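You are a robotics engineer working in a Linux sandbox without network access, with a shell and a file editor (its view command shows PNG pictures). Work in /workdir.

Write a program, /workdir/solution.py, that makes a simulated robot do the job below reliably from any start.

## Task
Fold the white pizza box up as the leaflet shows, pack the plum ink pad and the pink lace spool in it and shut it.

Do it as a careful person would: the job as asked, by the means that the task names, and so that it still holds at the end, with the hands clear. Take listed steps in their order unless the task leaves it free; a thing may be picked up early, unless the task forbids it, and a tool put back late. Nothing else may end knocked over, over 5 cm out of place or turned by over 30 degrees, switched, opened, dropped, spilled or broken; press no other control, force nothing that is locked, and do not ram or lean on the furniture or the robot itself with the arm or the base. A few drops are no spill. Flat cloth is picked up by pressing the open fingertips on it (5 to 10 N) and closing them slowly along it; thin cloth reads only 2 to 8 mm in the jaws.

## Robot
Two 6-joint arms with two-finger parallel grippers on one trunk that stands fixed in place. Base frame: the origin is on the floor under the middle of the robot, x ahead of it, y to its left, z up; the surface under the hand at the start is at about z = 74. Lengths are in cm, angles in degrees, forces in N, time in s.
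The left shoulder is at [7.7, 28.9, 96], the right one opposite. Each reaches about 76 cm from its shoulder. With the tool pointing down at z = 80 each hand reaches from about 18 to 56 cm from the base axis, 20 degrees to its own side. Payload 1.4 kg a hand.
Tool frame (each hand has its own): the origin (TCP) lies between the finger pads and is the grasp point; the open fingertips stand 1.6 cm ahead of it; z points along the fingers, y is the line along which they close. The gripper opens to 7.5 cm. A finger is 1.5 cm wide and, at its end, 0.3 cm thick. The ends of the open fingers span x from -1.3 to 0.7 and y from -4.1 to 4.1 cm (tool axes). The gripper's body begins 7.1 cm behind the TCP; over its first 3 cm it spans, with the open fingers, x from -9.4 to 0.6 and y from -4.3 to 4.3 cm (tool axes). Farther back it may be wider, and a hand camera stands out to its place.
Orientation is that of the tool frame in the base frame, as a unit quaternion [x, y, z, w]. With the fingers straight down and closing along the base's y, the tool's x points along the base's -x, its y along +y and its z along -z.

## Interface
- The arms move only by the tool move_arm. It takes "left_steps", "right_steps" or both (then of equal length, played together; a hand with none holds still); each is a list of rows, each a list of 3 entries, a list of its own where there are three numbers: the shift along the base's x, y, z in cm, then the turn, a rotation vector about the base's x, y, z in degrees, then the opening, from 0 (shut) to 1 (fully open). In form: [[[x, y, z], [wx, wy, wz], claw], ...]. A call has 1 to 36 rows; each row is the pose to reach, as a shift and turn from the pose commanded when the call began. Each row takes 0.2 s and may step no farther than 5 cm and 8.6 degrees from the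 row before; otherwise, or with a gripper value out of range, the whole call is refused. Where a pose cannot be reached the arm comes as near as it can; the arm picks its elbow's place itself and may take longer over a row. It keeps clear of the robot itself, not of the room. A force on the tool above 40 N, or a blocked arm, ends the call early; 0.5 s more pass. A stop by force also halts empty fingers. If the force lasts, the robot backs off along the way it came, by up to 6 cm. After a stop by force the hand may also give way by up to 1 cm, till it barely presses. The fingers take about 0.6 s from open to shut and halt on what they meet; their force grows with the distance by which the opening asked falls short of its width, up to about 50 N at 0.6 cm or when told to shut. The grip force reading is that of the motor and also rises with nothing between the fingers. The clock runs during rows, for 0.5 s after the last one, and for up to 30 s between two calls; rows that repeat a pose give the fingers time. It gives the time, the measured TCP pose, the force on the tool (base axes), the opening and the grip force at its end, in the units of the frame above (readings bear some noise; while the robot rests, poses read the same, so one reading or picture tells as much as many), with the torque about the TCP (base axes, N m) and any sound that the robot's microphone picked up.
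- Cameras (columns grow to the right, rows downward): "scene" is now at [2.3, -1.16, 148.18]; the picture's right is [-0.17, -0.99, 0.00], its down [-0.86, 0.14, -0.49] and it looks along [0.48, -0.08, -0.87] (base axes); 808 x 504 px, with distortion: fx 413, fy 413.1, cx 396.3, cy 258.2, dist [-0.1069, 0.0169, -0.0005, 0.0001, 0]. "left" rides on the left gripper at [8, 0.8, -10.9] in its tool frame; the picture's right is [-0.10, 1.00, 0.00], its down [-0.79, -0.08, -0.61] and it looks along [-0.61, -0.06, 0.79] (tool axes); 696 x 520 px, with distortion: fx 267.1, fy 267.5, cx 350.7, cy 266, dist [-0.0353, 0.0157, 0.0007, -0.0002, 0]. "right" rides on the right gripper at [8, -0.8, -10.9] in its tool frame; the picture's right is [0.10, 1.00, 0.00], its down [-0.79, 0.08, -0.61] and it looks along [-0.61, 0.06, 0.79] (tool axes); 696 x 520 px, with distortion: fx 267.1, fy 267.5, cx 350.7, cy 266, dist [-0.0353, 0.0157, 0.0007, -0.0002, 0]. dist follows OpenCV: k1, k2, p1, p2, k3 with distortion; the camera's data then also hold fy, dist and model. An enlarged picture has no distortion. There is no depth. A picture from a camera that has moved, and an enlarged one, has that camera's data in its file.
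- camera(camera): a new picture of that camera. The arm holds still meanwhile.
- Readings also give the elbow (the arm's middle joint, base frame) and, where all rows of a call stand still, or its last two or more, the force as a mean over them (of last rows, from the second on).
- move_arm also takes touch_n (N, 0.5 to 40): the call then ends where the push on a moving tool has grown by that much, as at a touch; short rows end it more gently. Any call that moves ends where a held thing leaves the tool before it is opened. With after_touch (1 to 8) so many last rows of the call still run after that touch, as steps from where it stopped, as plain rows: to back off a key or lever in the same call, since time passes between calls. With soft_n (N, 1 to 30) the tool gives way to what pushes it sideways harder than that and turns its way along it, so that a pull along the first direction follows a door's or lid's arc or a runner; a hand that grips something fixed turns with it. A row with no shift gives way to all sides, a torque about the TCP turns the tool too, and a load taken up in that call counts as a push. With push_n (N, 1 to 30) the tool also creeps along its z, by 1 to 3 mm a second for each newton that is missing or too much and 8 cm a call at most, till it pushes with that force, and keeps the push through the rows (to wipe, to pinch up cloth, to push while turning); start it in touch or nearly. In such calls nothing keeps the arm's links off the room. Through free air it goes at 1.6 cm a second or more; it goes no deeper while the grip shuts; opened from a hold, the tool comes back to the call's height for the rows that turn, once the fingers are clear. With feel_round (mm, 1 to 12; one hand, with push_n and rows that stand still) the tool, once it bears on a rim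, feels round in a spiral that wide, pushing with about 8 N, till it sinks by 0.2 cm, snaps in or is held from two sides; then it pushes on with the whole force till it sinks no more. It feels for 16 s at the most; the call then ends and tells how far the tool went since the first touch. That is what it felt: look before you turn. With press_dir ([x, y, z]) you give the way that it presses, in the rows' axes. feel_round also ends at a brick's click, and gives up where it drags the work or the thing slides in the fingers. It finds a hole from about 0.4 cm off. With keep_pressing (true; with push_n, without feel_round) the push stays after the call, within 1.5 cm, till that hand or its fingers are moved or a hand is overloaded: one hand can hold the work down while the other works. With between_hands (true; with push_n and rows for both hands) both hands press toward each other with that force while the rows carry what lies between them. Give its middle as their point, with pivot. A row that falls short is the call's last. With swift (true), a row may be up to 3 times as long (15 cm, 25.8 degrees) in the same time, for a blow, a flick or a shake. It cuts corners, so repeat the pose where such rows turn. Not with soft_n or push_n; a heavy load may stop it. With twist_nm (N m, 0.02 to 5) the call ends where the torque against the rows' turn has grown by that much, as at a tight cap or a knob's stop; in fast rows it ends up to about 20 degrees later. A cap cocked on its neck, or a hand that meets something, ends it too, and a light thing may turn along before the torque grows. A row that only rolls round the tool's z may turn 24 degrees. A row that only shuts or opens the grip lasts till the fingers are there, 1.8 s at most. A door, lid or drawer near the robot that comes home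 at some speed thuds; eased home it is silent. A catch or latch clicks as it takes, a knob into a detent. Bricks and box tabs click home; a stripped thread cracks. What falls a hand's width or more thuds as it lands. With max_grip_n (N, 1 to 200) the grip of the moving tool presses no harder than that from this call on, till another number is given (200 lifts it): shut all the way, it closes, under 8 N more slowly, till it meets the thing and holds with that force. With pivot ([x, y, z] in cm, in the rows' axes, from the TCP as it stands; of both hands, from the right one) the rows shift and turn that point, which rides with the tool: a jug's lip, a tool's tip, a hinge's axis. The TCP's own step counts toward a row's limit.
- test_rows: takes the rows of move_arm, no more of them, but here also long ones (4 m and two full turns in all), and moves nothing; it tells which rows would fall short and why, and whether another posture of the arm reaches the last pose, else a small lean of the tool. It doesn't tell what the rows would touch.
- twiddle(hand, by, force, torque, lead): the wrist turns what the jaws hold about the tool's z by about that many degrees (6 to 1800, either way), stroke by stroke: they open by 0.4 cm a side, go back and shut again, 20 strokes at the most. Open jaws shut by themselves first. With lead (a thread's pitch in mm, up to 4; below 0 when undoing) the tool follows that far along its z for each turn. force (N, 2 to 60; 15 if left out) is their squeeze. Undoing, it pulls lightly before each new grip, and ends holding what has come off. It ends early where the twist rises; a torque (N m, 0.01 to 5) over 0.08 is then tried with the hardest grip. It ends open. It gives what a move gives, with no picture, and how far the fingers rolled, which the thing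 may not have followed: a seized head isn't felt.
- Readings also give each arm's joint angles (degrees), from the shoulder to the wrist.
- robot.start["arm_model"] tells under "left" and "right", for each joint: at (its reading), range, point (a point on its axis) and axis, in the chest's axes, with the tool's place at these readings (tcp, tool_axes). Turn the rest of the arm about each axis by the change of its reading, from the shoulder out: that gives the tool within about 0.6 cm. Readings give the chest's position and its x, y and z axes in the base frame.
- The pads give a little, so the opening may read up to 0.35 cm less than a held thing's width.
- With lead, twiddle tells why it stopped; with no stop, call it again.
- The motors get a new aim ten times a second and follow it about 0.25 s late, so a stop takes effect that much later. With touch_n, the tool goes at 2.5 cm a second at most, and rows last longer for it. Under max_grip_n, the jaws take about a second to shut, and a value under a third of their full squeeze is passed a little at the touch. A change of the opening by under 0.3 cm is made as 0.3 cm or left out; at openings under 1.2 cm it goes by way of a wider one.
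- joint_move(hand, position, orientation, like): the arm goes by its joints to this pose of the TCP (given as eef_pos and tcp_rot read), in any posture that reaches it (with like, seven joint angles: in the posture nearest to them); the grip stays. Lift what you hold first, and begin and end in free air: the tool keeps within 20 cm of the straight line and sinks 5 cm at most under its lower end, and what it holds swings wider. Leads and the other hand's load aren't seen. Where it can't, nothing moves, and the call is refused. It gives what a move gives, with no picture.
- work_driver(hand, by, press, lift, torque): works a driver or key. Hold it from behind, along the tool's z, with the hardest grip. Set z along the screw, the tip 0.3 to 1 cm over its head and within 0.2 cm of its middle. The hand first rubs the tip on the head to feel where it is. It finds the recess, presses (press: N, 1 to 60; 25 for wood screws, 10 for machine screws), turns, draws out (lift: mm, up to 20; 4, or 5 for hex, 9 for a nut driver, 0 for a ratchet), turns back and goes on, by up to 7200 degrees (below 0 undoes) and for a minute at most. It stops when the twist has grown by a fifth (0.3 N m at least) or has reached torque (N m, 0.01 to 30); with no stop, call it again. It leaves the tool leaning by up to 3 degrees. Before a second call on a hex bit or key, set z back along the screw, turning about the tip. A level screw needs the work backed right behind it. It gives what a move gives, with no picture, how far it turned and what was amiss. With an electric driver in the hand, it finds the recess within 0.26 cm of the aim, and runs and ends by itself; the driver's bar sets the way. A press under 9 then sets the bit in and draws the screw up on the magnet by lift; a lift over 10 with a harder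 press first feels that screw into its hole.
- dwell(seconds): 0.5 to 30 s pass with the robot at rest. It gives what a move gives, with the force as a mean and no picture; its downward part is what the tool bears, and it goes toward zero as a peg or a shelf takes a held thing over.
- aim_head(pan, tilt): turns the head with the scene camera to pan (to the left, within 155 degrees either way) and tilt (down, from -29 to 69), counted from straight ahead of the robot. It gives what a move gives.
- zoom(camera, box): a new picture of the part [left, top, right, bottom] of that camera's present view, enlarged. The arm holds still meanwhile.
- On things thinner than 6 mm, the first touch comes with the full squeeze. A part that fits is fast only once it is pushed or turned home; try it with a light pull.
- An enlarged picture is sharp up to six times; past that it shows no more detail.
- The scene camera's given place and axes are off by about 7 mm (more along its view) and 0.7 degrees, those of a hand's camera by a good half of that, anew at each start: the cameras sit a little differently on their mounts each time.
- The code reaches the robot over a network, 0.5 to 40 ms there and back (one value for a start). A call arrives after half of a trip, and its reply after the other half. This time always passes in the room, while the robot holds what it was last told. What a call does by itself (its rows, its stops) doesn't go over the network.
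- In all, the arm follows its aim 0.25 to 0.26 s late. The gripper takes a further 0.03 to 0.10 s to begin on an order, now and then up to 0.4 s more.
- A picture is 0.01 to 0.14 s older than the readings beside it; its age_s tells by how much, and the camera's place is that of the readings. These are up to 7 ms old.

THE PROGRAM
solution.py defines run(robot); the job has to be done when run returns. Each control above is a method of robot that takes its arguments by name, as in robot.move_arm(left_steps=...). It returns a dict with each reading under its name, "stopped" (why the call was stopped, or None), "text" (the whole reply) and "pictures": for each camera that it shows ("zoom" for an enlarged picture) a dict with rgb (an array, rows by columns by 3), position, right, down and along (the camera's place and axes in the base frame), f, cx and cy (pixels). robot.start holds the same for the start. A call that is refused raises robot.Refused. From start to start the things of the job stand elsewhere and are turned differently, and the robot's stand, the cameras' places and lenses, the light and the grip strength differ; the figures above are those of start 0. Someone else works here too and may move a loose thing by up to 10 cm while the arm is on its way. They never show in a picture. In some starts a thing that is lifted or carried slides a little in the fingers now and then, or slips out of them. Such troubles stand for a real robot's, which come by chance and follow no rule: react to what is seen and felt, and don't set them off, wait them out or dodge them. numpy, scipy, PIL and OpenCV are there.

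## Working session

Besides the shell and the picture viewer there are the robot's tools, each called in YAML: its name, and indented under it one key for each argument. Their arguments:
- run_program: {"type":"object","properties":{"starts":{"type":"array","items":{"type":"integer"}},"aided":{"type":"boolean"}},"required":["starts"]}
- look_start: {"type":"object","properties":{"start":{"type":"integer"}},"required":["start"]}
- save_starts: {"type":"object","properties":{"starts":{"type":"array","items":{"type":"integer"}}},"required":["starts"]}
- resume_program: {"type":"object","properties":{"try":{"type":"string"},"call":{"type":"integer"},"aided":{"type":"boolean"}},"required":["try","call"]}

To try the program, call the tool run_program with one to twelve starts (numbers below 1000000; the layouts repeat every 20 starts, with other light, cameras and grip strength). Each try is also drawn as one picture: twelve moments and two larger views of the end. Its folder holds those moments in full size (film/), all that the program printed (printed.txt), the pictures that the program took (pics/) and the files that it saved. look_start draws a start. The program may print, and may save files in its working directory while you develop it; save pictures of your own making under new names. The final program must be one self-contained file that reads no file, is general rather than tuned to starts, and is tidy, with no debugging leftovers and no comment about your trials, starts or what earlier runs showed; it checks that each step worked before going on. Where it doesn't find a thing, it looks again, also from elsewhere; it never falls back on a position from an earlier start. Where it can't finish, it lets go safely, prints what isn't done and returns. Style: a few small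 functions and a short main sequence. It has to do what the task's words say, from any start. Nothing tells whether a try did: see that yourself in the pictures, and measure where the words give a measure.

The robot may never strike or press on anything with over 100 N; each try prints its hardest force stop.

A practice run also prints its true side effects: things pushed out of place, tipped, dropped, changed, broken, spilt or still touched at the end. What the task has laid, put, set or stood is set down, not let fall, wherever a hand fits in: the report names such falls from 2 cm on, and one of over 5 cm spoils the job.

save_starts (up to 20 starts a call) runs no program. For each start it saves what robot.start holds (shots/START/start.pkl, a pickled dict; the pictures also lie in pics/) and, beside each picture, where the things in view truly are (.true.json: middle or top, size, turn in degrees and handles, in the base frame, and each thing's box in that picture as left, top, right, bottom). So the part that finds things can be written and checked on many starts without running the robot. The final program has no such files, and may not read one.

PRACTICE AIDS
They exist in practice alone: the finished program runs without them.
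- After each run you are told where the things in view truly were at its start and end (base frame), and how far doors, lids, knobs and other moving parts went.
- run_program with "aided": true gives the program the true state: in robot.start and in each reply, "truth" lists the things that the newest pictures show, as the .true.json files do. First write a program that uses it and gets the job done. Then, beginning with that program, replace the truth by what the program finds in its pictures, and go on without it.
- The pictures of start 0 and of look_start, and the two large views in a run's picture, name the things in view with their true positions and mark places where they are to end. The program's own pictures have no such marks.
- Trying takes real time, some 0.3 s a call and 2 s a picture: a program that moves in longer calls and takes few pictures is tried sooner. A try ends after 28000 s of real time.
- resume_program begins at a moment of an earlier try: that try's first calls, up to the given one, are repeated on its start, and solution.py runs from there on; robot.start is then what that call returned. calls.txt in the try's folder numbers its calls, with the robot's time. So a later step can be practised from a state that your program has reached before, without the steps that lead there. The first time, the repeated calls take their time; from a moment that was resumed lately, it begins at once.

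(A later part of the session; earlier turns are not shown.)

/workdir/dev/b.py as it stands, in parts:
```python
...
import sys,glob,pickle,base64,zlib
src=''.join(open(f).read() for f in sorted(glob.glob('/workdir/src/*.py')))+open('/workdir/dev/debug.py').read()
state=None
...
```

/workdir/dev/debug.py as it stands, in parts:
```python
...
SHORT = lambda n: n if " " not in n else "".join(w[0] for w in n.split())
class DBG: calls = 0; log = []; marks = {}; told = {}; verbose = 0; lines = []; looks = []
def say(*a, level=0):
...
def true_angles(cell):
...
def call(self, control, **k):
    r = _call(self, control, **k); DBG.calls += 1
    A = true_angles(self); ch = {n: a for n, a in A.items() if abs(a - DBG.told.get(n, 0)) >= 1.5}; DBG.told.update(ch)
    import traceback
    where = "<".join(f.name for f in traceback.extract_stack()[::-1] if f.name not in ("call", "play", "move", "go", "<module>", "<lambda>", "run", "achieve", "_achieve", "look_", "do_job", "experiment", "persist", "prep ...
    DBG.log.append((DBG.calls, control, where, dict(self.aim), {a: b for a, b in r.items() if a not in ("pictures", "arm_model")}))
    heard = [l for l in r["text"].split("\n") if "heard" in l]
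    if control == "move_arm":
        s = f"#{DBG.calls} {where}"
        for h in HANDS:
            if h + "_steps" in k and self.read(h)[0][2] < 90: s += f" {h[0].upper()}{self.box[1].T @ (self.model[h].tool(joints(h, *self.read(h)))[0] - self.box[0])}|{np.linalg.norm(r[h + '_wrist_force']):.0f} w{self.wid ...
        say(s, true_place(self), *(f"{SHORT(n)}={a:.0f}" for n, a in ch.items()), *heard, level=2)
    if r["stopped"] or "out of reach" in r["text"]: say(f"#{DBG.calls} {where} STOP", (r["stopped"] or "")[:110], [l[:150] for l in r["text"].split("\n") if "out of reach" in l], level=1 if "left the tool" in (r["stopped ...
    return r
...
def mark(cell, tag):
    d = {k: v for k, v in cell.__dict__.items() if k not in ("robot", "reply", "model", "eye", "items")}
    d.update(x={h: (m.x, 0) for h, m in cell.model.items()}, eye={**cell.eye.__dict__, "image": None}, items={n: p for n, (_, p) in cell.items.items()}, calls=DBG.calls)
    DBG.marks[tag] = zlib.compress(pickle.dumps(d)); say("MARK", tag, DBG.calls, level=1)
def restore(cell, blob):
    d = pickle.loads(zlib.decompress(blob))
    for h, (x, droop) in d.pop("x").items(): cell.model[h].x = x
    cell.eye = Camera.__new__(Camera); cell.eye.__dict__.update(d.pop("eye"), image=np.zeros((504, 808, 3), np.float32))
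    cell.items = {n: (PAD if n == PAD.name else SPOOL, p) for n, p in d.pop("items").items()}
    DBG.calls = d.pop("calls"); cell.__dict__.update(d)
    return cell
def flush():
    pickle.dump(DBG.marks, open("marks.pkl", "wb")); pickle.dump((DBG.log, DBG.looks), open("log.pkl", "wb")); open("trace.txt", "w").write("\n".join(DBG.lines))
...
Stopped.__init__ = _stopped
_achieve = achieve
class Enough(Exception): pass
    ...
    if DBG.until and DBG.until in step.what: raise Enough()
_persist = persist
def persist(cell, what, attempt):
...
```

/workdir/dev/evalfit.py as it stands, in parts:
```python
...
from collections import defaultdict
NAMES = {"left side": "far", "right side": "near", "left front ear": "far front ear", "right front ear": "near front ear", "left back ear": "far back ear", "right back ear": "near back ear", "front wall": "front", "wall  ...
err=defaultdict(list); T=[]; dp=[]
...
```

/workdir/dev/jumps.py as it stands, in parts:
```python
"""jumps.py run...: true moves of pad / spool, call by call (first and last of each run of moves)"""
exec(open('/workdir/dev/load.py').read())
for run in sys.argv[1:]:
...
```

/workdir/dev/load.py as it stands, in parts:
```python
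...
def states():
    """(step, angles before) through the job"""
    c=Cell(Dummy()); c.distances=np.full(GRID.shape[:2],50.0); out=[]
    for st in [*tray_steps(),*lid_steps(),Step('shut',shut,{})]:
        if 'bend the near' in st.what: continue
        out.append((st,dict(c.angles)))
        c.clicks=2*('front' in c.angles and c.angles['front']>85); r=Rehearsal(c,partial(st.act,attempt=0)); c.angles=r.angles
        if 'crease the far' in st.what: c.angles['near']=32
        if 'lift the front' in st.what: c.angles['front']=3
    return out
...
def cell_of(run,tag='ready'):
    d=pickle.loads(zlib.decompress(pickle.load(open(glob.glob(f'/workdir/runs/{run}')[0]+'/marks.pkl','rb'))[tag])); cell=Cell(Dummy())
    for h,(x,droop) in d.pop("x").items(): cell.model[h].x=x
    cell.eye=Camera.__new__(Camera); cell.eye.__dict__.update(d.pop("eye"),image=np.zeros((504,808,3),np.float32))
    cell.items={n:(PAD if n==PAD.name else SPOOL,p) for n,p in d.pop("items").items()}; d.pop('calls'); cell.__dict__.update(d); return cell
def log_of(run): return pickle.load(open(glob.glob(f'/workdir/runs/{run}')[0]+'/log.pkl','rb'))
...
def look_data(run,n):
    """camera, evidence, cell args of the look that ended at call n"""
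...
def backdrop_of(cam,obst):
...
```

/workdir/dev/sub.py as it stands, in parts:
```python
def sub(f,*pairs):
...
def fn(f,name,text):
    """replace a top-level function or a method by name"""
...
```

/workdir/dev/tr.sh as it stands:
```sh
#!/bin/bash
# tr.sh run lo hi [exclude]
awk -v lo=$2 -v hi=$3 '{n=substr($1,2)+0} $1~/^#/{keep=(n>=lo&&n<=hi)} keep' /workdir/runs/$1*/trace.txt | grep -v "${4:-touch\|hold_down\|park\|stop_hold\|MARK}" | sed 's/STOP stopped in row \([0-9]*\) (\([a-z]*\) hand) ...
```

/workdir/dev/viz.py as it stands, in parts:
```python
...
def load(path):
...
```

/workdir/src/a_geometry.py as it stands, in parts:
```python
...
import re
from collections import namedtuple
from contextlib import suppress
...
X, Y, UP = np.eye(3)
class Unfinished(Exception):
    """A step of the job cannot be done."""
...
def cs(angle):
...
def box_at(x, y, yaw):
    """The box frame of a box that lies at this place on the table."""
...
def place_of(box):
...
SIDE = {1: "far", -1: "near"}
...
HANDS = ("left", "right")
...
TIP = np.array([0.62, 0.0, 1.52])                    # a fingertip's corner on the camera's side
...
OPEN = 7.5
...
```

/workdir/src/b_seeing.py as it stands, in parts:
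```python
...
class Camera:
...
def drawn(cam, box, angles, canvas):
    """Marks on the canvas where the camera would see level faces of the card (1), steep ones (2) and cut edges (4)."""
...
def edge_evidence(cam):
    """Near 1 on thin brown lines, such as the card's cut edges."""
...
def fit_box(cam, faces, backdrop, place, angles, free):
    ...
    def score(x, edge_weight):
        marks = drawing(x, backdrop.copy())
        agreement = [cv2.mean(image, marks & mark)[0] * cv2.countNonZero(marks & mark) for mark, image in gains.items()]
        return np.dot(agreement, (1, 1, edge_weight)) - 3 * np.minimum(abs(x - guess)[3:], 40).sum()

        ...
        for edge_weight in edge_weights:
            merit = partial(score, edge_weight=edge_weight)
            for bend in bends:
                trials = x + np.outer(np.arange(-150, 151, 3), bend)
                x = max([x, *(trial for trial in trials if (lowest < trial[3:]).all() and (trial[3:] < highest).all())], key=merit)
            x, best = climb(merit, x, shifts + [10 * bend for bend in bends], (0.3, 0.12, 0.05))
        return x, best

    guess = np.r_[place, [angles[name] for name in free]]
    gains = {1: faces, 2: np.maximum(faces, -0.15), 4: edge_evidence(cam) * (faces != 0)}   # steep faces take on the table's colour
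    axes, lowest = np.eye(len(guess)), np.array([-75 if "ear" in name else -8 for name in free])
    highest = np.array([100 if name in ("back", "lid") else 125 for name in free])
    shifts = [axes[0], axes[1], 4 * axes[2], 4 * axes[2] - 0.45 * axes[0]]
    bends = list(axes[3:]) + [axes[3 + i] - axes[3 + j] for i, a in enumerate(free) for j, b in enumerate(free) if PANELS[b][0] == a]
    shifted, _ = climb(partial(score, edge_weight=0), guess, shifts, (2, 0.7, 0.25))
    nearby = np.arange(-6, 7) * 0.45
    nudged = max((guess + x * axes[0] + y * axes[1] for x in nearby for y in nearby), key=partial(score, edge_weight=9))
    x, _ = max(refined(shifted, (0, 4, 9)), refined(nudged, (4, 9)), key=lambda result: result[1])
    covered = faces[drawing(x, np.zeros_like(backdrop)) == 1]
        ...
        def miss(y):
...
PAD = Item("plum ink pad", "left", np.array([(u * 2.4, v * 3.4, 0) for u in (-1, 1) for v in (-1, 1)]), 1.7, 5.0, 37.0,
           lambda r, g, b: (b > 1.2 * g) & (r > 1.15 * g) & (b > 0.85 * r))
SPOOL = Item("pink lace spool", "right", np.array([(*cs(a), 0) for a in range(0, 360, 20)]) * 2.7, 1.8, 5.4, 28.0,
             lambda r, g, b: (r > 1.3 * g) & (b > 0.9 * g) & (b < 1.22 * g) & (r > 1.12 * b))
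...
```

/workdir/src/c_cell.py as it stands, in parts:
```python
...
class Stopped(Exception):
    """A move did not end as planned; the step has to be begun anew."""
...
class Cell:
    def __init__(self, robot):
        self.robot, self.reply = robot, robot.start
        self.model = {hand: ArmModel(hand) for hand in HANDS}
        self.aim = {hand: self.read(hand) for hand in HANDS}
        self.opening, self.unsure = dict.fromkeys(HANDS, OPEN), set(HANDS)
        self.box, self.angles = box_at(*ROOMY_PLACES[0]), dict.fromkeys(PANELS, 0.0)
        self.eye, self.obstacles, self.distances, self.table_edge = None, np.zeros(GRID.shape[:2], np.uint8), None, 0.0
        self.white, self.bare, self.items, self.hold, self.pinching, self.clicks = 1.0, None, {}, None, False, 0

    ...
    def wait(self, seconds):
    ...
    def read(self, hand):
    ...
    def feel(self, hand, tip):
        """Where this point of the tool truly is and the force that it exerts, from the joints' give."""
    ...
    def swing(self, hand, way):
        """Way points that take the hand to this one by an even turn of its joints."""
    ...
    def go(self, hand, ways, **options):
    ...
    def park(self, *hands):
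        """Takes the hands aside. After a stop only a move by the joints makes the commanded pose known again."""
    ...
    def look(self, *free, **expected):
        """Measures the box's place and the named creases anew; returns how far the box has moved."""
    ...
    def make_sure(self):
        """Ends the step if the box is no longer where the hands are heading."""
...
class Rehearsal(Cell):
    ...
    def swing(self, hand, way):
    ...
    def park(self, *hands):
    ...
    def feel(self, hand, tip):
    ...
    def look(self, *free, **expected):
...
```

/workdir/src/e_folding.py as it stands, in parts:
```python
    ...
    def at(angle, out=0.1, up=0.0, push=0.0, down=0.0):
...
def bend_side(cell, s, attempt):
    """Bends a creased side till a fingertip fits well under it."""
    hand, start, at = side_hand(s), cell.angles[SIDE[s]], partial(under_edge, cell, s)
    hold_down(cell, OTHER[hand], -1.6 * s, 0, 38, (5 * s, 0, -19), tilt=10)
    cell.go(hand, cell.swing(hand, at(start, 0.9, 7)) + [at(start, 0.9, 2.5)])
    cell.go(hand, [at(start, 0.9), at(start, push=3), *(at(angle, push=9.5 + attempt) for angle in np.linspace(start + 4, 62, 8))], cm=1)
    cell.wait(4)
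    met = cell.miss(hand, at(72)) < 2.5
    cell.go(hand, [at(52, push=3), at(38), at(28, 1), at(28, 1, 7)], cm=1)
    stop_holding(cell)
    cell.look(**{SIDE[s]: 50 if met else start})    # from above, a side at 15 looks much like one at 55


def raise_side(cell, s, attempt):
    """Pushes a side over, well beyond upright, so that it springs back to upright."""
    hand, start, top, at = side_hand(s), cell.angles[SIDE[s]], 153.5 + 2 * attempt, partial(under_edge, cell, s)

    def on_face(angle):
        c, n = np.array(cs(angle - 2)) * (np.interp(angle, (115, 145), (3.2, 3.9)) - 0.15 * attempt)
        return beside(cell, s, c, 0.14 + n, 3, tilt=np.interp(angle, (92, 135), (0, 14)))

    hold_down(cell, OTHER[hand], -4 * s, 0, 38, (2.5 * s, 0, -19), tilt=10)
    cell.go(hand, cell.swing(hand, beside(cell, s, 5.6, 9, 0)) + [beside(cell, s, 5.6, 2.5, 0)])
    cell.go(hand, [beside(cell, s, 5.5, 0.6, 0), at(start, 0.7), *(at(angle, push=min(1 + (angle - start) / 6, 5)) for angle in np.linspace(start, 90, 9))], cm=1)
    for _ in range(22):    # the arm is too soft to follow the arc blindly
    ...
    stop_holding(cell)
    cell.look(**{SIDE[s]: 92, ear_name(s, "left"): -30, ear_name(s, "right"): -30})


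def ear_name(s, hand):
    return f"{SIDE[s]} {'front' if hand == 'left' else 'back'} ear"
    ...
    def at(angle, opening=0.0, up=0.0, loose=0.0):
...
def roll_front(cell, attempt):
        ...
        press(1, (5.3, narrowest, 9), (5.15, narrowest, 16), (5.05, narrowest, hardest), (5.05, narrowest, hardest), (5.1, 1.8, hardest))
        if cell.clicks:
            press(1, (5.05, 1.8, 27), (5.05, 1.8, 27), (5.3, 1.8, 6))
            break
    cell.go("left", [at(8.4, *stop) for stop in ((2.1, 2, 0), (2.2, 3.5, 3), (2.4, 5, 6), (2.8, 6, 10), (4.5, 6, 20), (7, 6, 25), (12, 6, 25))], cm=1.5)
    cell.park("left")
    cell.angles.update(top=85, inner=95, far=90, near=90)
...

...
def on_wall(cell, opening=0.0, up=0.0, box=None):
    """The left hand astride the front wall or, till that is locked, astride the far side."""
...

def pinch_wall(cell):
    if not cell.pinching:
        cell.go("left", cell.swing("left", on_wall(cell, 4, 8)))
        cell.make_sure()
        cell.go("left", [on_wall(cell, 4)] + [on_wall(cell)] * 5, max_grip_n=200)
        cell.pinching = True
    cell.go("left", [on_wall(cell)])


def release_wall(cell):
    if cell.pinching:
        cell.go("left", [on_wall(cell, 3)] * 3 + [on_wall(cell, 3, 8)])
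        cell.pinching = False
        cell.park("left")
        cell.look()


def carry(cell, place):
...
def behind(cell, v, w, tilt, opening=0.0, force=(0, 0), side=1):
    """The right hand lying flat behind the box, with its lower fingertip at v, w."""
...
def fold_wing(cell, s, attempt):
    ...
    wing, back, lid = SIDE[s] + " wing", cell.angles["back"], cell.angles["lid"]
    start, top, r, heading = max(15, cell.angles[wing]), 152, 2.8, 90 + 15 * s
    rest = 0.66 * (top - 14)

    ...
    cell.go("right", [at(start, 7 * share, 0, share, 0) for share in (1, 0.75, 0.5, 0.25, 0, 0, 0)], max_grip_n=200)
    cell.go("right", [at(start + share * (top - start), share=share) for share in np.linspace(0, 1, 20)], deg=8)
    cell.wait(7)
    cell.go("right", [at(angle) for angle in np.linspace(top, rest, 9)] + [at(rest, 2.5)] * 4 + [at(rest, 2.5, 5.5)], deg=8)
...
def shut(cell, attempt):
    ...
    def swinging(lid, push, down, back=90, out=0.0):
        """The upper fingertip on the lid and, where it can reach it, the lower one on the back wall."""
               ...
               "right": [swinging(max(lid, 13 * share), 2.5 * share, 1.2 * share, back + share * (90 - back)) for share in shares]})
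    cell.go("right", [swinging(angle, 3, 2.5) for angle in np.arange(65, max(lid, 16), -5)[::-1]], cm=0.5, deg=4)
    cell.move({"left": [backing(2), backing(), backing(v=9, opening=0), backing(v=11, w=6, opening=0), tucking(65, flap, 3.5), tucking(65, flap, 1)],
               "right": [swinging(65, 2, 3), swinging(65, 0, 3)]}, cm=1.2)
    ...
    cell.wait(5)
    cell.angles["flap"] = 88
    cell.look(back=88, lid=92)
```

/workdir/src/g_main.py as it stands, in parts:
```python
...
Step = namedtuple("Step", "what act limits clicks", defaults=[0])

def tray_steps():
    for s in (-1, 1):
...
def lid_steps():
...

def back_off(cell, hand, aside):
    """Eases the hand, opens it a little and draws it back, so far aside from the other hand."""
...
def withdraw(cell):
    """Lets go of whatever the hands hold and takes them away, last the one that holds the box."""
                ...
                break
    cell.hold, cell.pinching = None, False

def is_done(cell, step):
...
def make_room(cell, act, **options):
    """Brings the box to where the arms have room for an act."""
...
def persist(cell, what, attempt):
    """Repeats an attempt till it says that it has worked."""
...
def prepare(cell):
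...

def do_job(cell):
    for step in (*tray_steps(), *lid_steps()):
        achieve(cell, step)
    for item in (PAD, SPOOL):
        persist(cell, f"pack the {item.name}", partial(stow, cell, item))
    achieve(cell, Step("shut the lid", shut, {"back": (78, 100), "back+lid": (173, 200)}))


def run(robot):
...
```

```bash
cd /workdir && cat > dev/shutcmp.py <<'EOF'
import sys,pickle,glob
N={"left side":"far","right side":"near","left back ear":"fbe","right back ear":"nbe","back wall":"back","lid":"lid","lid flap":"flap","left lid wing":"fw","right lid wing":"nw"}
for run in sys.argv[1:]:
    log,_=pickle.load(open(glob.glob('/workdir/runs/'+run)[0]+'/log.pkl','rb')); last={}; k=0
    print(run)
    for n,c,w,a,r in log:
        t=r.get('truth') or []; t=t['things'] if isinstance(t,dict) else t
        A={N[x['name'][16:]]:x['now'] for x in t if x['name'][16:] in N and 'now' in x}; last.update(A)
        if w=='shut' and c=='move_arm':
            k+=1
            if k in (3,4,5): print('  ',n,*(f"{q}={last[q]:.1f}{'' if q in A else '?'}" for q in ('far','near','fw','nw','fbe','nbe','back','lid')),'F',[round(x) for x in r['right_wrist_force']])
EOF
python3 dev/shutcmp.py 092_start36 092_start21 092_start34 092_start39 090_start25 090_start26 090_start27 089_start30; for r in 092_start21 092_start34 092_start39 090_start25 090_start27; do grep " shut R" runs/$r/trace.txt | head -1 | cut -c1-120; done
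```

```text
092_start36
   543 far=91.5 near=91.5 fw=88.7 nw=89.1 fbe=89.6? nbe=89.7? back=39.2 lid=6.7 F [0, -2, 2]
   544 far=91.5 near=91.5? fw=88.7 nw=89.1 fbe=89.6 nbe=89.7 back=89.4 lid=11.6 F [-1, -2, 2]
   545 far=91.5? near=91.5? fw=87.2 nw=89.2 fbe=107.5 nbe=106.5 back=91.3 lid=40.7 F [-5, -30, 24]
092_start21
   459 far=91.4 near=91.4 fw=88.5 nw=89.5 fbe=89.6? nbe=89.3? back=33.5 lid=7.8 F [-1, -1, 1]
   460 far=91.4 near=91.4? fw=88.5 nw=89.5 fbe=90.0 nbe=90.0 back=90.5 lid=16.2 F [-2, -2, 2]
   461 far=91.4? near=91.4? fw=89.5 nw=89.5 fbe=90.1 nbe=90.1 back=90.5 lid=62.8 F [-2, -4, 0]
092_start34
   448 far=91.5 near=91.5 fw=88.9 nw=89.6 fbe=89.9 nbe=89.3? back=37.3 lid=4.7 F [2, -2, -1]
   449 far=91.5 near=91.5 fw=88.9 nw=89.6 fbe=89.9 nbe=89.6 back=90.0 lid=9.3 F [-2, -2, 3]
   450 far=91.5 near=91.5? fw=89.7 nw=89.7 fbe=90.1 nbe=90.1 back=90.5 lid=63.1 F [-5, -4, 2]
092_start39
   429 far=91.3 near=89.4 fw=89.1 nw=89.4 fbe=89.8? nbe=89.4? back=39.6 lid=3.8 F [-2, 2, 1]
   430 far=91.3? near=89.4 fw=89.1 nw=89.4 fbe=90.0 nbe=90.0 back=90.5 lid=10.4 F [-2, -1, 3]
   431 far=91.3? near=89.4? fw=89.4 nw=89.4 fbe=90.1 nbe=90.1 back=90.5 lid=63.8 F [-3, -5, 2]
090_start25
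   457 far=91.3 near=91.3 fw=88.5 nw=89.8 fbe=90.0? nbe=89.2? back=37.2 lid=7.9 F [3, -1, -3]
   458 far=91.3 near=91.3? fw=88.5 nw=89.8 fbe=90.0 nbe=89.5 back=88.9 lid=12.9 F [-1, -2, 2]
   459 far=91.3? near=91.3? fw=89.4 nw=89.8 fbe=90.1 nbe=90.1 back=90.5 lid=66.5 F [-4, -5, 2]
090_start26
   488 far=91.5 near=91.5 fw=89.0 nw=89.9 fbe=90.0? nbe=89.2? back=40.6 lid=4.6 F [3, -1, -2]
   489 far=91.5 near=91.5? fw=89.0 nw=89.9 fbe=90.0 nbe=90.0 back=90.5 lid=10.6 F [-3, -2, 3]
   490 far=91.5? near=91.5? fw=89.6 nw=89.9 fbe=90.1 nbe=90.1 back=90.5 lid=62.6 F [-4, -4, 1]
090_start27
   425 far=91.5 near=91.4 fw=88.7 nw=89.0 fbe=89.9? nbe=89.2? back=39.3 lid=6.7 F [1, -1, 1]
   426 far=91.5 near=91.4? fw=88.7 nw=89.0 fbe=89.8 nbe=89.8 back=90.4 lid=11.9 F [0, -2, 0]
   427 far=91.5? near=91.4? fw=89.6 nw=89.6 fbe=90.1 nbe=90.1 back=90.5 lid=63.1 F [0, -5, 1]
089_start30
   539 far=91.5 near=91.5 fw=89.1 nw=89.4 fbe=89.6 nbe=90.9? back=41.0 lid=3.2 F [4, -1, -2]
   540 far=91.5 near=91.5 fw=89.1 nw=89.4 fbe=90.0 nbe=90.9 back=90.5 lid=10.9 F [0, -3, 2]
   541 far=91.5 near=91.5? fw=89.6 nw=89.7 fbe=90.4 nbe=90.9 back=90.5 lid=63.6 F [-3, -4, 0]
#461 shut R[0.03 -5.67 7.24]|5 w7.5 [39.1 4.8 2. 0. ] lid=63
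#450 shut R[0.17 -5.53 7.39]|6 w7.5 [41.9 5.6 0. 0. ] lid=63
#428 shut R[0.12 -33.52 15.99]|4 w7.5 [42.8 6.8 0. 0. ]
#456 shut R[0.16 -33.61 16.02]|6 w7.5 [43.2 4.9 2. 0. ]
#427 shut R[0.21 -5.68 7.38]|5 w7.5 [40.2 7.1 -2. 0. ] lid=63
```

```bash
cd /workdir && cat > /tmp/prof.py <<'EOF'
exec(open('/workdir/dev/load.py').read())
for run,ns in (('090_start25',(124,139,153)),('092_start36',(159,190,208,241)),('092_start21',(145,158)),('092_start34',(174,187)),('092_start39',(148,162)),('090_start26',(135,188)),('090_start27',(121,134))):
    obst=cell_of(run,'shut the lid' if '36' not in run else 'pack the plum ink pad').obstacles
    for n in ns:
        cam,ev,(place,angles,free),out,r=look_data(run,n); bd=backdrop_of(cam,obst)
        gains={1:ev,2:np.maximum(ev,-0.15),4:edge_evidence(cam)*(ev!=0)}
        def sc(a):
            marks=drawn(cam,box_at(*out[0]),{**angles,**out[1],'far':a,'far front ear':0,'far back ear':0},bd.copy())
            return np.dot([cv2.mean(im,marks&m)[0]*cv2.countNonZero(marks&m) for m,im in gains.items()],(1,1,9))
        A=np.arange(0,100,5); S=np.array([sc(a) for a in A])
        print(run[-2:],n,f"exp {angles['far']:.0f} got {out[1]['far']:.0f}",' '.join(f'{s:.0f}' for s in (S.max()-S)/10))
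EOF
python3 /tmp/prof.py
```

```text
25 124 exp 16 got 11 169 81 0 11 61 110 130 146 111 92 54 36 100 182 257 373 508 657 813 978
25 139 exp 28 got 14 230 136 55 10 52 89 120 124 75 44 0 33 106 197 294 418 555 701 859 1032
25 153 exp 28 got 57 196 100 28 73 135 173 188 196 148 123 66 0 64 154 258 372 513 661 822 990
36 159 exp 16 got 48 188 107 47 75 114 144 153 72 45 17 0 92 178 268 358 480 619 768 929 1097
36 190 exp 92 got 46 153 61 0 7 57 80 102 74 56 23 37 87 170 269 356 488 628 777 941 1117
36 208 exp 92 got 13 174 86 16 0 54 78 93 64 45 24 52 106 189 286 373 508 641 798 959 1132
36 241 exp 92 got 80 545 611 666 720 760 788 809 778 760 727 690 629 573 505 30 36 0 172 308 445
21 145 exp 16 got 16 239 143 67 14 0 24 37 14 17 51 98 163 247 357 445 577 719 877 1040 1212
21 158 exp 50 got 52 125 53 51 80 122 154 164 127 98 50 0 40 118 221 333 460 601 757 916 1084
34 174 exp 16 got 16 219 126 48 0 30 64 77 57 37 29 51 105 183 282 371 493 630 779 937 1102
34 187 exp 50 got 53 130 45 3 54 92 128 145 114 91 44 0 5 79 167 273 399 540 686 847 1017
39 148 exp 16 got 10 167 69 0 35 92 126 158 175 140 100 68 43 103 188 259 376 505 649 805 968
39 162 exp 10 got 54 189 96 26 45 90 121 144 149 106 76 23 0 81 167 268 389 524 678 831 1001
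26 135 exp 16 got 10 188 82 0 49 110 154 191 225 194 173 139 93 41 92 146 258 389 529 682 848
26 188 exp 28 got 60 91 34 84 139 182 215 230 224 186 155 112 47 0 79 174 285 409 550 694 856
27 121 exp 16 got 18 258 163 86 22 0 33 54 49 25 27 65 122 200 295 369 492 629 781 944 1118
27 134 exp 28 got 52 186 89 9 25 65 106 125 130 81 46 2 0 82 172 281 408 547 700 858 1036
```

```bash
cd /workdir && for r in 092_start39 092_start21 092_start34 092_start36 090_start26 090_start27; do echo $r; grep "bend_side" runs/$r/trace.txt | grep -v "hold_down\|park\|let_go" | cut -c1-110; done; dev/tr.sh 092_start39 190 205 | cut -c1-130;  python3 dev/ang.py 092_start39 far,near 148 240
```

```text
092_start39
#154 bend_side L[14.66 0.88 4.41]|6 w0.0 [39.4 4.5 1. 0. ]
#155 bend_side L[11.27 0.81 5.24]|13 w1.9 [39.3 4.5 1. 0. ] far=72
#157 bend_side L[14.31 0.71 9.85]|2 w0.0 [39.3 4.5 1. 0. ] far=55
092_start21
#150 bend_side L[14.79 0.72 4.06]|2 w0.0 [35.2 -2.6 12. 0. ]
#151 bend_side L[10.25 0.75 4.67]|8 w1.9 [35.2 -2.6 12. 0. ] far=87
#153 bend_side L[14.47 0.76 9.3 ]|2 w0.0 [35.3 -2.6 12. 0. ] far=53
092_start34
#179 bend_side L[14.84 0.77 4.23]|2 w1.2 [37.6 5.1 -2. 0. ]
#180 bend_side L[10.24 0.79 4.62]|7 w1.9 [37.6 5.1 -2. 0. ] far=89
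#182 bend_side L[14.48 0.81 9.12]|3 w0.0 [37.6 5.1 -2. 0. ] far=54
092_start36
#280 bend_side R[-14.79 -0.74 4.36]|3 w0.0 [39.4 8.7 -12. 0. ]
#281 bend_side R[-12. -0.74 4.38]|11 w1.9 [39.7 8.7 -12. 0. ] near=55
#283 bend_side R[-14.76 -0.85 9.3 ]|3 w0.0 [39.7 8.7 -12. 0. ] near=30
090_start26
#180 bend_side L[14.57 0.81 4.11]|8 w0.0 [39.8 5.7 -8. 0. ]
#181 bend_side L[11.46 0.55 5.43]|12 w1.8 [39.8 5.7 -8. 0. ] far=72
#183 bend_side L[14.23 0.65 10.05]|4 w0.0 [39.8 5.7 -8. 0. ] far=58
090_start27
#126 bend_side L[14.94 0.85 4.34]|3 w0.0 [38.3 10.2 10. 0. ]
#127 bend_side L[11.13 0.85 4.63]|10 w1.9 [38.3 10.2 10. 0. ] far=76
#129 bend_side L[14.5 0.64 9.36]|7 w0.0 [38.3 10.2 10. 0. ] far=53
#190 raise_side R[-10.19 -0.74 4.99]|6 w2.9 [39.5 4.6 1 0 ] near=95 F[ 4 2.3 -3.1]
#191 raise_side R[-9.74 -0.84 4.78]|8 w2.9 [39.5 4.6 1 0 ] near=101 F[ 5.3 2.6 -7.2]
#192 raise_side R[-9.08 -0.9 4.37]|6 w2.9 [39.5 4.6 1 0 ] near=116 F[ 4.7 -0.7 -5.8]
#193 raise_side R[-8.66 -0.92 3.99]|6 w2.9 [39.5 4.6 1 0 ] near=126 F[ 5 -0.6 -4.9]
#194 raise_side R[-8.22 -0.95 3.7 ]|8 w2.9 [39.5 4.6 1 0 ] near=135 F[ 5.8 0.1 -4.8]
#195 raise_side R[-8.03 -0.97 3.57]|9 w2.9 [39.5 4.6 1 0 ] near=138 nfe=-7 nbe=-7 F[ 7.8 1.6 -7.5]
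#196 raise_side R[-7.87 -1.07 3.39]|12 w2.9 [39.5 4.6 1 0 ] near=141 nfe=-13 nbe=-13 F[ 9.2 0.5 -8.6]
#197 raise_side R[-7.73 -1.09 3.28]|15 w2.9 [39.5 4.6 1 0 ] near=143 nfe=-18 nbe=-18 F[ 11.8 2.2 -12.8]
#198 raise_side R[-7.57 -1.22 3.03]|19 w2.9 [39.5 4.6 1 0 ] near=147 nfe=-28 nbe=-28 F[ 13.5 0.7 -14.7]
#200 raise_side R[-12.34 -0.8 10.6 ]|4 w3.0 [39.5 4.5 1 0 ] near=89 nfe=-21 nbe=-21 F[-0.5 -2 3.4]
#205 look [39.2 3.9 1.3] [-0.3 -0.6 0.3] fit 1.00 near=88 nfe=-21/-21 nbe=-20/-21
== stand the near side up #184-205 at [39 4 1.] near=88
155 bend_side t=302 far=72.4
156 wait<bend_side t=306 far=100.6
157 bend_side t=310 far=55.1
169 raise_side t=346 far=100.7
171 raise_side t=348 far=108.1
172 raise_side t=348 far=122.5
173 raise_side t=350 far=135.6
174 raise_side t=351 far=140.9
175 raise_side t=352 far=143.9
176 raise_side t=352 far=147.4
177 raise_side t=353 far=152.3
178 wait<raise_sid t=362 far=159.4
179 raise_side t=365 far=94.5
190 raise_side t=403 near=94.7
191 raise_side t=404 near=101.1
192 raise_side t=406 near=116.3
193 raise_side t=406 near=126.4
194 raise_side t=407 near=134.6
195 raise_side t=408 near=138.2
196 raise_side t=409 near=141.0
197 raise_side t=410 near=143.2
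198 raise_side t=411 near=147.0
199 wait<raise_sid t=419 near=149.9
200 raise_side t=422 near=88.9
213 fold_ear t=458 far=91.8
214 fold_ear t=466 far=91.3
230 fold_ear t=508 near=91.6
231 fold_ear t=512 near=91.9
233 fold_ear t=524 near=89.2
```

```bash
cd /workdir && cat > /tmp/ed.py <<'EOF'
exec(open('/workdir/dev/sub.py').read())
sub('src/a_geometry.py','from collections import namedtuple','from collections import Counter, namedtuple')
sub('src/b_seeing.py','''(1, 1, edge_weight)) - 3 * np.minimum(abs(x - guess)[3:], 40).sum()''','''(1, 1, edge_weight)) - trust @ np.minimum(abs(x - guess)[3:], 40)''',
'''    guess = np.r_[place, [angles[name] for name in free]]
''','''    guess = np.r_[place, [angles[name] for name in free]]
    trust = np.array([15 if name == "far" else 3 for name in free])    # the far side looks much the same at 15 and at 50 degrees
''')
sub('src/e_folding.py','''    met = cell.miss(hand, at(72)) < 2.5
''','','''    cell.look(**{SIDE[s]: 50 if met else start})    # from above, a side at 15 looks much like one at 55
''','''    cell.look(**{SIDE[s]: 50 if s > 0 else 30})
''',
'''ear_name(s, "right"): -30})
''','''ear_name(s, "right"): -30})
    if cell.angles[SIDE[s]] < 66:    # the finger has passed over it, so it may lie lower than it looks
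        cell.angles[SIDE[s]] = 14
''',
'''    start, top, r, heading = max(15, cell.angles[wing]), 152, 2.8, 90 + 15 * s
''','''    start, r, heading = max(15, cell.angles[wing]), 2.9, 90 + 16 * s
    top = 156 if start < 60 else 160
''','''share=share) for share in np.linspace(0, 1, 20)], deg=8)
    cell.wait(7)''','''share=share) for share in np.linspace(0, 1, 20)], deg=8)
    cell.wait(11)''',
'''    cell.go("right", [swinging(angle, 3, 2.5) for angle in np.arange(65, max(lid, 16), -5)[::-1]], cm=0.5, deg=4)
''','''    cell.go("right", [swinging(angle, 3, 2.5) for angle in np.linspace(max(lid, 18), 56, 9)], cm=0.5, deg=4)
    if np.linalg.norm(cell.feel("right", TIP)[1]) > 15:
        cell.go("right", [swinging(35, 0, 0), swinging(20, 0, 0), swinging(20, 0, 0, 50, 1), behind(cell, -32, 6, 72, OPEN)], cm=1.5)
        cell.angles.update({side + " wing": 80 for side in SIDE.values()})
        raise Stopped("a wing has caught on its side wall")
    cell.go("right", [swinging(angle, 3, 2.5) for angle in (60, 65)], cm=0.5, deg=4)
''',
'''    cell.angles["flap"] = 88
    cell.look(back=88, lid=92)''','''    cell.look(back=88, lid=94, flap=85)''')
s=open('src/g_main.py').read()
a=s.index('def tray_steps'); b=s.index('def back_off')
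s=s[:a]+'''def tray_stages():
    """Steps in groups; within a group, a step that fails may call for an earlier one again."""
    for s in (-1, 1):
        yield [Step(f"crease the {SIDE[s]} side", partial(crease_side, s=s), {SIDE[s]: (7.5 + 1.5 * s, 125)})]
    for s, side in SIDE.items():
        yield [Step(f"bend the {side} side", partial(bend_side, s=s), {side: (22, 125)}),
               Step(f"stand the {side} side up", partial(raise_side, s=s), {side: (89.3, 105)})]
    for hand in HANDS:
        for s in SIDE:
            yield [Step(f"fold the {ear_name(s, hand)} in", partial(fold_ear, s=s, hand=hand), {ear_name(s, hand): (74, 110)})]
    yield [Step("lift the front", lift_front, {"front+inner": (8, 250)}),
           Step("raise the front wall", raise_front, {"front": (25, 125), "front+front+inner": (76, 400)}),
           Step("lock the inner wall", roll_front, {"front": (84, 96)}, clicks=1)]


LID_STEPS = [Step("raise the back wall", raise_back, {"back": (28, 100)}),
             *(Step(f"fold the {SIDE[s]} wing in", partial(fold_wing, s=s), {SIDE[s] + " wing": (83, 110)}) for s in (-1, 1)),
             Step("fold the flap in", fold_flap, {"flap": (50, 125)})]
SHUT = Step("shut the lid", shut, {"back": (78, 100), "back+lid": (173, 200)})


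'''+s[b:]
open('src/g_main.py','w').write(s)
fn('src/g_main.py','achieve','''
def try_step(cell, step, attempt, refusals):
    """Makes one attempt at a step; returns why it was stopped, if it was."""
    act = partial(step.act, attempt=attempt)
    try:
        make_room(cell, act, refusals=refusals)
        act(cell)
        return ""
    except Stopped as why:
        withdraw(cell)
        with suppress(Stopped):
            cell.look(*dict.fromkeys("+".join(step.limits).split("+")))
        return str(why)


def achieve(cell, steps):
    """Works toward the last of these steps, always at the first one that is not seen to be done."""
    attempts, refusals = Counter(), ""
    while not is_done(cell, steps[-1]):
        step = next(step for step in steps if not is_done(cell, step))
        if attempts[step.what] == 5:
            raise Unfinished(step.what)
        refusals += try_step(cell, step, min(attempts[step.what], 3), refusals)
        attempts[step.what] += 1
''')
fn('src/g_main.py','do_job','''
def do_job(cell):
    for steps in (*tray_stages(), LID_STEPS):
        achieve(cell, steps)
    for item in (PAD, SPOOL):
        persist(cell, f"pack the {item.name}", partial(stow, cell, item))
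    achieve(cell, [*LID_STEPS, SHUT])
''')
s=open('dev/debug.py').read()
a=s.index('_achieve = achieve'); b=s.index('_persist = persist')
s=s[:a]+'''_try_step = try_step
class Enough(Exception): pass
DBG.until = None
def try_step(cell, step, *a):
    n = DBG.calls
    why = _try_step(cell, step, *a)
    A = true_angles(cell)
    say(f"== {step.what} #{n}-{DBG.calls} at", np.round(place_of(cell.box)), *(f"{SHORT(k)}={cell.angles[k]:.0f}" + (f"/{A[k]:.0f}" if k in A else "") for k in dict.fromkeys("+".join(step.limits).split("+"))), "" if is_done(cell, step) else "NOT DONE")
    mark(cell, step.what if is_done(cell, step) else f"failed {DBG.calls}")
    if DBG.until and DBG.until in step.what and is_done(cell, step): raise Enough()
    return why
'''+s[b:]
s=s.replace('"_achieve", ','"try_step", ')
open('dev/debug.py','w').write(s)
sub('dev/load.py',"[*tray_steps(),*lid_steps(),Step('shut',shut,{})]","[*sum(tray_stages(),[]),*LID_STEPS,SHUT]")
EOF
python3 /tmp/ed.py; python3 dev/jumps.py 092_start21 092_start36 092_start34 092_start39 | head -30; python3 dev/b.py x2.py 092_start36 "raise the back wall"; python3 dev/room.py 'wing|shut' '' 21,26
```

```text
--- 092_start21
75 bring<put_asid plum [ 32.3  42.1  78.3 -90.    1. ] in tool [-0.5  0.1  1.1] w 4.96
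76 bring<put_asid plum [ 32.4  42.1  75.8 -90.    0. ] in tool [-0.5  0.1  1.1] w 4.96
77 bring<put_asid plum [ 32.2  42.1  74.9 -90.    0. ] in tool [-0.3  0.1  1.1] w 4.96
424 bring<pack<sto plum [ 43.2   8.1  81.  -82.    1. ] in tool [0.2 0.5 1.5] w 4.96
425 bring<pack<sto plum [ 43.1   8.1  75.6 -82.    0. ] in tool [0.3 0.5 1.5] w 4.96
426 bring<pack<sto plum [ 43.1   8.1  75.1 -82.    0. ] in tool [0.2 0.5 1.4] w 4.96
439 bring<pack<sto pink [ 33.8  -0.9  81.  -46.    1. ] in tool [ 0.5 -0.1  1.6] w 5.31
440 bring<pack<sto pink [ 38.9   1.4  81.1 -55.    1. ] in tool [ 0.5 -0.2  1.6] w 5.31
441 bring<pack<sto pink [ 38.8   1.3  75.9 -55.    1. ] in tool [ 0.6 -0.3  1.6] w 5.31
442 bring<pack<sto pink [ 38.8   1.4  75.2 -55.    0. ] in tool [ 0.6 -0.3  1.5] w 5.31
451 carry<make_roo plum [ 41.4   7.1  75.2 -89.    0. ] in tool [-2.4 -4.6  4.2] w 0.9
451 carry<make_roo pink [ 36.4   0.9  75.2 -62.    0. ] in tool [-33.9  29.4  21.9] w 7.49
--- 092_start36
75 bring<put_asid plum [ 34.4  43.4  78.2 -90.    0. ] in tool [-0.7  0.3  1.2] w 4.96
76 bring<put_asid plum [ 34.4  43.4  75.8 -90.    0. ] in tool [-0.8  0.3  1.2] w 4.96
77 bring<put_asid plum [ 34.3  43.1  74.9 -91.    1. ] in tool [-0.8  0.4  1.1] w 4.96
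507 bring<pack<sto plum [ 44.8  10.2  81.  -90.    0. ] in tool [0.1 0.2 1.5] w 4.96
508 bring<pack<sto plum [ 44.8  10.2  75.9 -90.    0. ] in tool [0.1 0.3 1.4] w 4.96
509 bring<pack<sto plum [ 44.7  10.2  75.2 -90.    0. ] in tool [0.2 0.3 1.3] w 4.96
522 bring<pack<sto pink [  29.3    0.9   82.5 -103.     1. ] in tool [ 0.3 -0.5  1.4] w 5.28
523 bring<pack<sto pink [  39.4    4.1   81.3 -122.     1. ] in tool [ 0.2 -0.5  1.4] w 5.28
524 bring<pack<sto pink [  39.3    4.1   76.  -122.     0. ] in tool [ 0.2 -0.5  1.5] w 5.28
525 bring<pack<sto pink [  39.3    4.1   75.2 -122.     0. ] in tool [ 0.1 -0.5  1.4] w 5.28
535 carry<make_roo plum [ 43.6   9.2  75.2 -93.    0. ] in tool [-2.3 -5.   3.4] w 0.88
535 carry<make_roo pink [  37.9    3.4   75.2 -125.     0. ] in tool [-32.1  32.1  22.4] w 7.52
545 shut plum [ 44.2  10.4  75.1 -90.    0. ] in tool [-1.1  0.6  7.6] w 1.08
545 shut pink [  38.6    4.8   75.2 -124.     0. ] in tool [ 4.1 -2.1  7.9] w 7.44
546 shut plum [ 44.   12.1  75.1 -88.    0. ] in tool [-1.3  6.4  8.6] w 0.0
546 shut pink [  38.5    7.    75.2 -125.     0. ] in tool [ 4.8 -1.4  8.2] w 7.52
resume call 462 77408
far table 21,26
   fold the near wing in   48 13 -5                   |48 13 -7                   
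   fold the far wing in    41 10 -14                  |40 11 -17                  
   shut the lid            = tr1.0                    |40 6 0                     
near leaflet 21,26
   fold the near wing in   40 16 2 tr0.8              |43 14 -2                   
   fold the far wing in    38 11 -11                  |38 11 -14                  
   shut the lid            39 8 -2                    |39 8 -4                    
layout 3 21,26
   fold the near wing in   47 12 -5                   |45 12 -5                   
   fold the far wing in    41 10 -14                  |40 11 -16                  
   shut the lid            40 6 0                     |40 6 0                     Exception ignored on flushing sys.stdout:
BrokenPipeError: [Errno 32] Broken pipe
```

resume_program:
  try: "092_start36"
  call: 462
  aided: true

```text
start 36: the program ran to its end; ended at 1374 s after 94 calls; force stops 0; side effects: none; picture: runs/093_start36/film.png
truly, at the start (base frame, cm): white pizza box middle [27.5, 3.5, 74.1], turned 169.0 degrees; plum ink pad middle [36.3, 30.7, 74.8], turned -66.0 degrees; white pizza box inside top [27.5, 3.4, 74.3], turned 169.0 degrees; pink lace spool middle [35.5, -39.2, 74.9], turned -123.0 degrees; white pizza box front wall middle [29.5, 13.7, 74.1], turned to -0.0 degrees (shut 90.0, open 0.0); white pizza box wall top middle [30.1, 16.4, 74.1], turned to -0.0 degrees (shut 90.0, open 0.0); white pizza box inner wall middle [30.6, 19.0, 74.1], turned to 0.0 degrees (shut 90.0, open 0.0); white pizza box left front ear middle [40.4, 11.7, 74.1], turned to -0.0 degrees (shut 90.0, open 0.0); white pizza box left side middle [38.4, 1.4, 74.1], turned to 0.0 degrees (shut 90.0, open 0.0); white pizza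 box back wall middle [25.5, -6.6, 74.1], turned to -0.0 degrees (shut 90.0, open 0.0); white pizza box right front ear middle [18.7, 16.0, 74.1], turned to -0.0 degrees (shut 90.0, open 0.0); white pizza box lid middle [23.6, -16.2, 74.1], turned to -0.0 degrees (shut 90.0, open 0.0); white pizza box right side middle [16.7, 5.7, 74.1], turned to 0.0 degrees (shut 90.0, open 0.0); white pizza box left back ear middle [36.4, -8.7, 74.1], turned to 0.0 degrees (shut 90.0, open 0.0); white pizza box left lid wing middle [33.4, -18.4, 74.1], turned to 0.0 degrees (shut 90.0, open 0.0); white pizza box right back ear middle [14.7, -4.4, 74.1], turned to 0.0 degrees (shut 90.0, open 0.0)
truly, at the end (base frame, cm): white pizza box middle [41.1, 6.4, 74.1], turned 177.0 degrees; plum ink pad middle [43.7, 8.4, 75.1], turned -93.0 degrees; pink t-shirt middle [51.5, 50.7, 76.2], its own corners (two of the hem, then the upper outer ends) [[53.8, 45.7, 74.3], [50.9, 51.1, 74.2], [57.7, 54.0, 74.1], [40.0, 46.3, 74.1]], the middle of its top edge [48.0, 55.3, 74.2], 22% lying open; white pizza box wall top middle [41.4, 14.0, 79.0], turned to 87.2 degrees (shut 90.0, open 0.0); white pizza box front wall middle [41.4, 14.3, 76.6], turned to 89.4 degrees (shut 90.0, open 0.0); white pizza box inner wall middle [41.4, 13.6, 76.6], turned to 92.2 degrees (shut 90.0, open 0.0); white pizza box lid flap middle [41.4, 13.2, 76.4], turned to 84.7 degrees (shut 90.0, open 0.0); white pizza box right side middle [32.5, 6.8, 76.6], turned to 91.5 degrees (shut 90.0, open 0.0); white pizza box right lid wing middle [32.9, 6.3, 76.8], turned to 92.1 degrees (shut 90.0, open 0.0); white pizza box lid middle [41.0, 5.7, 78.7], turned to 94.7 degrees (shut 90.0, open 0.0)
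truly, parts that move: white pizza box front wall turns from 90 (shut) to 0 (open) degrees: -0 at the start, -1.7 to 91.5 on the way, 89.4 at the end; white pizza box wall top turns from 90 (shut) to 0 (open) degrees: -0 at the start, -0.1 to 98.6 on the way, 87.2 at the end; white pizza box inner wall turns from 90 (shut) to 0 (open) degrees: 0 at the start, 0 to 108.2 on the way, 92.2 at the end; white pizza box left front ear turns from 90 (shut) to 0 (open) degrees: -0 at the start, -70.1 to 152.4 on the way, 89.6 at the end; white pizza box left side turns from 90 (shut) to 0 (open) degrees: 0 at the start, 0 to 158.1 on the way, 91.5 at the end; white pizza box back wall turns from 90 (shut) to 0 (open) degrees: -0 at the start, -2.2 to 90.5 on the way, 87.5 at the end; white pizza box right front ear turns from 90 (shut) to 0 (open) degrees: -0 at the start, -69.3 to 152.9 on the way, 89.6 at the end; white pizza box lid turns from 90 (shut) to 0 (open) degrees: -0 at the start, -0.4 to 94.7 on the way, 94.7 at the end
== fold the near wing in #462-473 at [41. 12. -10.] nw=93/92 
== fold the far wing in #473-484 at [35. 9. -16.] fw=94 
== fold the flap in #484-494 at [38. 7. -5.] flap=60 
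== pack the plum ink pad #494-513
== pack the pink lace spool #513-530
== shut the lid #530-556 at [40. 6. -2.] back=88 lid=91/95 
calls 556 real 501s
```

```bash
cd /workdir && cat > /tmp/ed.py <<'EOF'
exec(open('/workdir/dev/sub.py').read())
fn('src/e_folding.py','pinch_wall','''
def pinch_wall(cell):
    if not cell.pinch:
        cell.go("left", cell.swing("left", on_wall(cell, 4, 8)))
        cell.make_sure()
        cell.go("left", [on_wall(cell, 4)] + [on_wall(cell)] * 5, max_grip_n=200)
    cell.pinch = on_wall(cell)
    cell.go("left", [cell.pinch])
''')
fn('src/e_folding.py','release_wall','''
def release_wall(cell):
    if cell.pinch:
        loose, cell.pinch = cell.pinch._replace(opening=3), None
        cell.go("left", [loose] * 3 + [loose._replace(p=loose.p + 8 * UP)])
        cell.park("left")
        cell.look()
''')
sub('src/e_folding.py','''    if cell.clicks:
        cell.look("back", "lid")
    else:
        release_wall(cell)
''','''    cell.pinch = on_wall(cell)
    if not cell.clicks or cell.look("back", "lid") > 1.5:
        release_wall(cell)
''')
sub('src/c_cell.py','self.hold, self.pinching, self.clicks = 1.0, None, {}, None, False, 0','self.hold, self.pinch, self.clicks = 1.0, None, {}, None, None, 0')
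sub('src/g_main.py','cell.hold, cell.pinching = None, False','cell.hold = cell.pinch = None','if not cell.pinching:','if not cell.pinch:')
sub('dev/debug.py','''items={n: p for n, (_, p) in cell.items.items()}, calls=DBG.calls)''','''items={n: p for n, (_, p) in cell.items.items()}, calls=DBG.calls, pinch=bool(cell.pinch), hold=None)''',
'''    DBG.calls = d.pop("calls"); cell.__dict__.update(d)
''','''    DBG.calls = d.pop("calls"); cell.__dict__.update(d)
    cell.pinch = on_wall(cell) if d.get("pinch") or d.get("pinching") else None
''')
sub('dev/load.py',"d.pop('calls'); cell.__dict__.update(d); return cell","d.pop('calls'); cell.__dict__.update(d); cell.pinch=None; return cell")
EOF
python3 /tmp/ed.py; grep -n "pinching" src/*.py dev/load.py dev/room.py
cat > dev/x8.py <<'EOF'
def experiment(cell):
    """whole job with a wrong belief of the box's place before some steps, and one emulated drop per item"""
    DBG.verbose = -1
    rng = np.random.default_rng(int(1000 * abs(cell.read("left")[0][0])))
    step0, go0, dropped, shifted = try_step, Cell.go, set(), set()
    def upset(cell, step, *a):
        if not cell.pinch and step.what not in shifted and rng.random() < 0.45:
            d = np.r_[rng.uniform(3, 10) * np.array(cs(rng.uniform(0, 360))), rng.uniform(-20, 20)]
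            cell.box = box_at(*(place_of(cell.box) + d)); say("== UPSET", np.round(d))
        shifted.add(step.what)
        return step0(cell, step, *a)
    def go(self, hand, ways, **o):
        import traceback
        names = [f.name for f in traceback.extract_stack()]
        if "bring" in names and "pack" in names and len(ways) > 8 and hand not in dropped and type(self) is Cell:
            dropped.add(hand); k = int(rng.uniform(0.15, 0.95) * len(ways)); say("== DROP", hand, k, len(ways), np.round(ways[k].p, 1))
            go0(self, hand, ways[:k + 1] + [ways[k]._replace(opening=OPEN)] * 3, **o); ways = ways[k:]
        go0(self, hand, ways, **o)
    globals()["try_step"] = upset; Cell.go = go
    try: prepare(cell); do_job(cell); print("ALL DONE", DBG.calls)
    except Unfinished as why: withdraw(cell); print("UNFINISHED", why, DBG.calls)
EOF
python3 dev/b.py x8.py; python3 dev/room.py 'wing|back wall' 'layout' 21; cp -r src bak/src_094
```

```text
layout 3 21
   raise the back wall     40 6 -1                    
   fold the near wing in   47 12 -5                   
   fold the far wing in    41 10 -14                  
```

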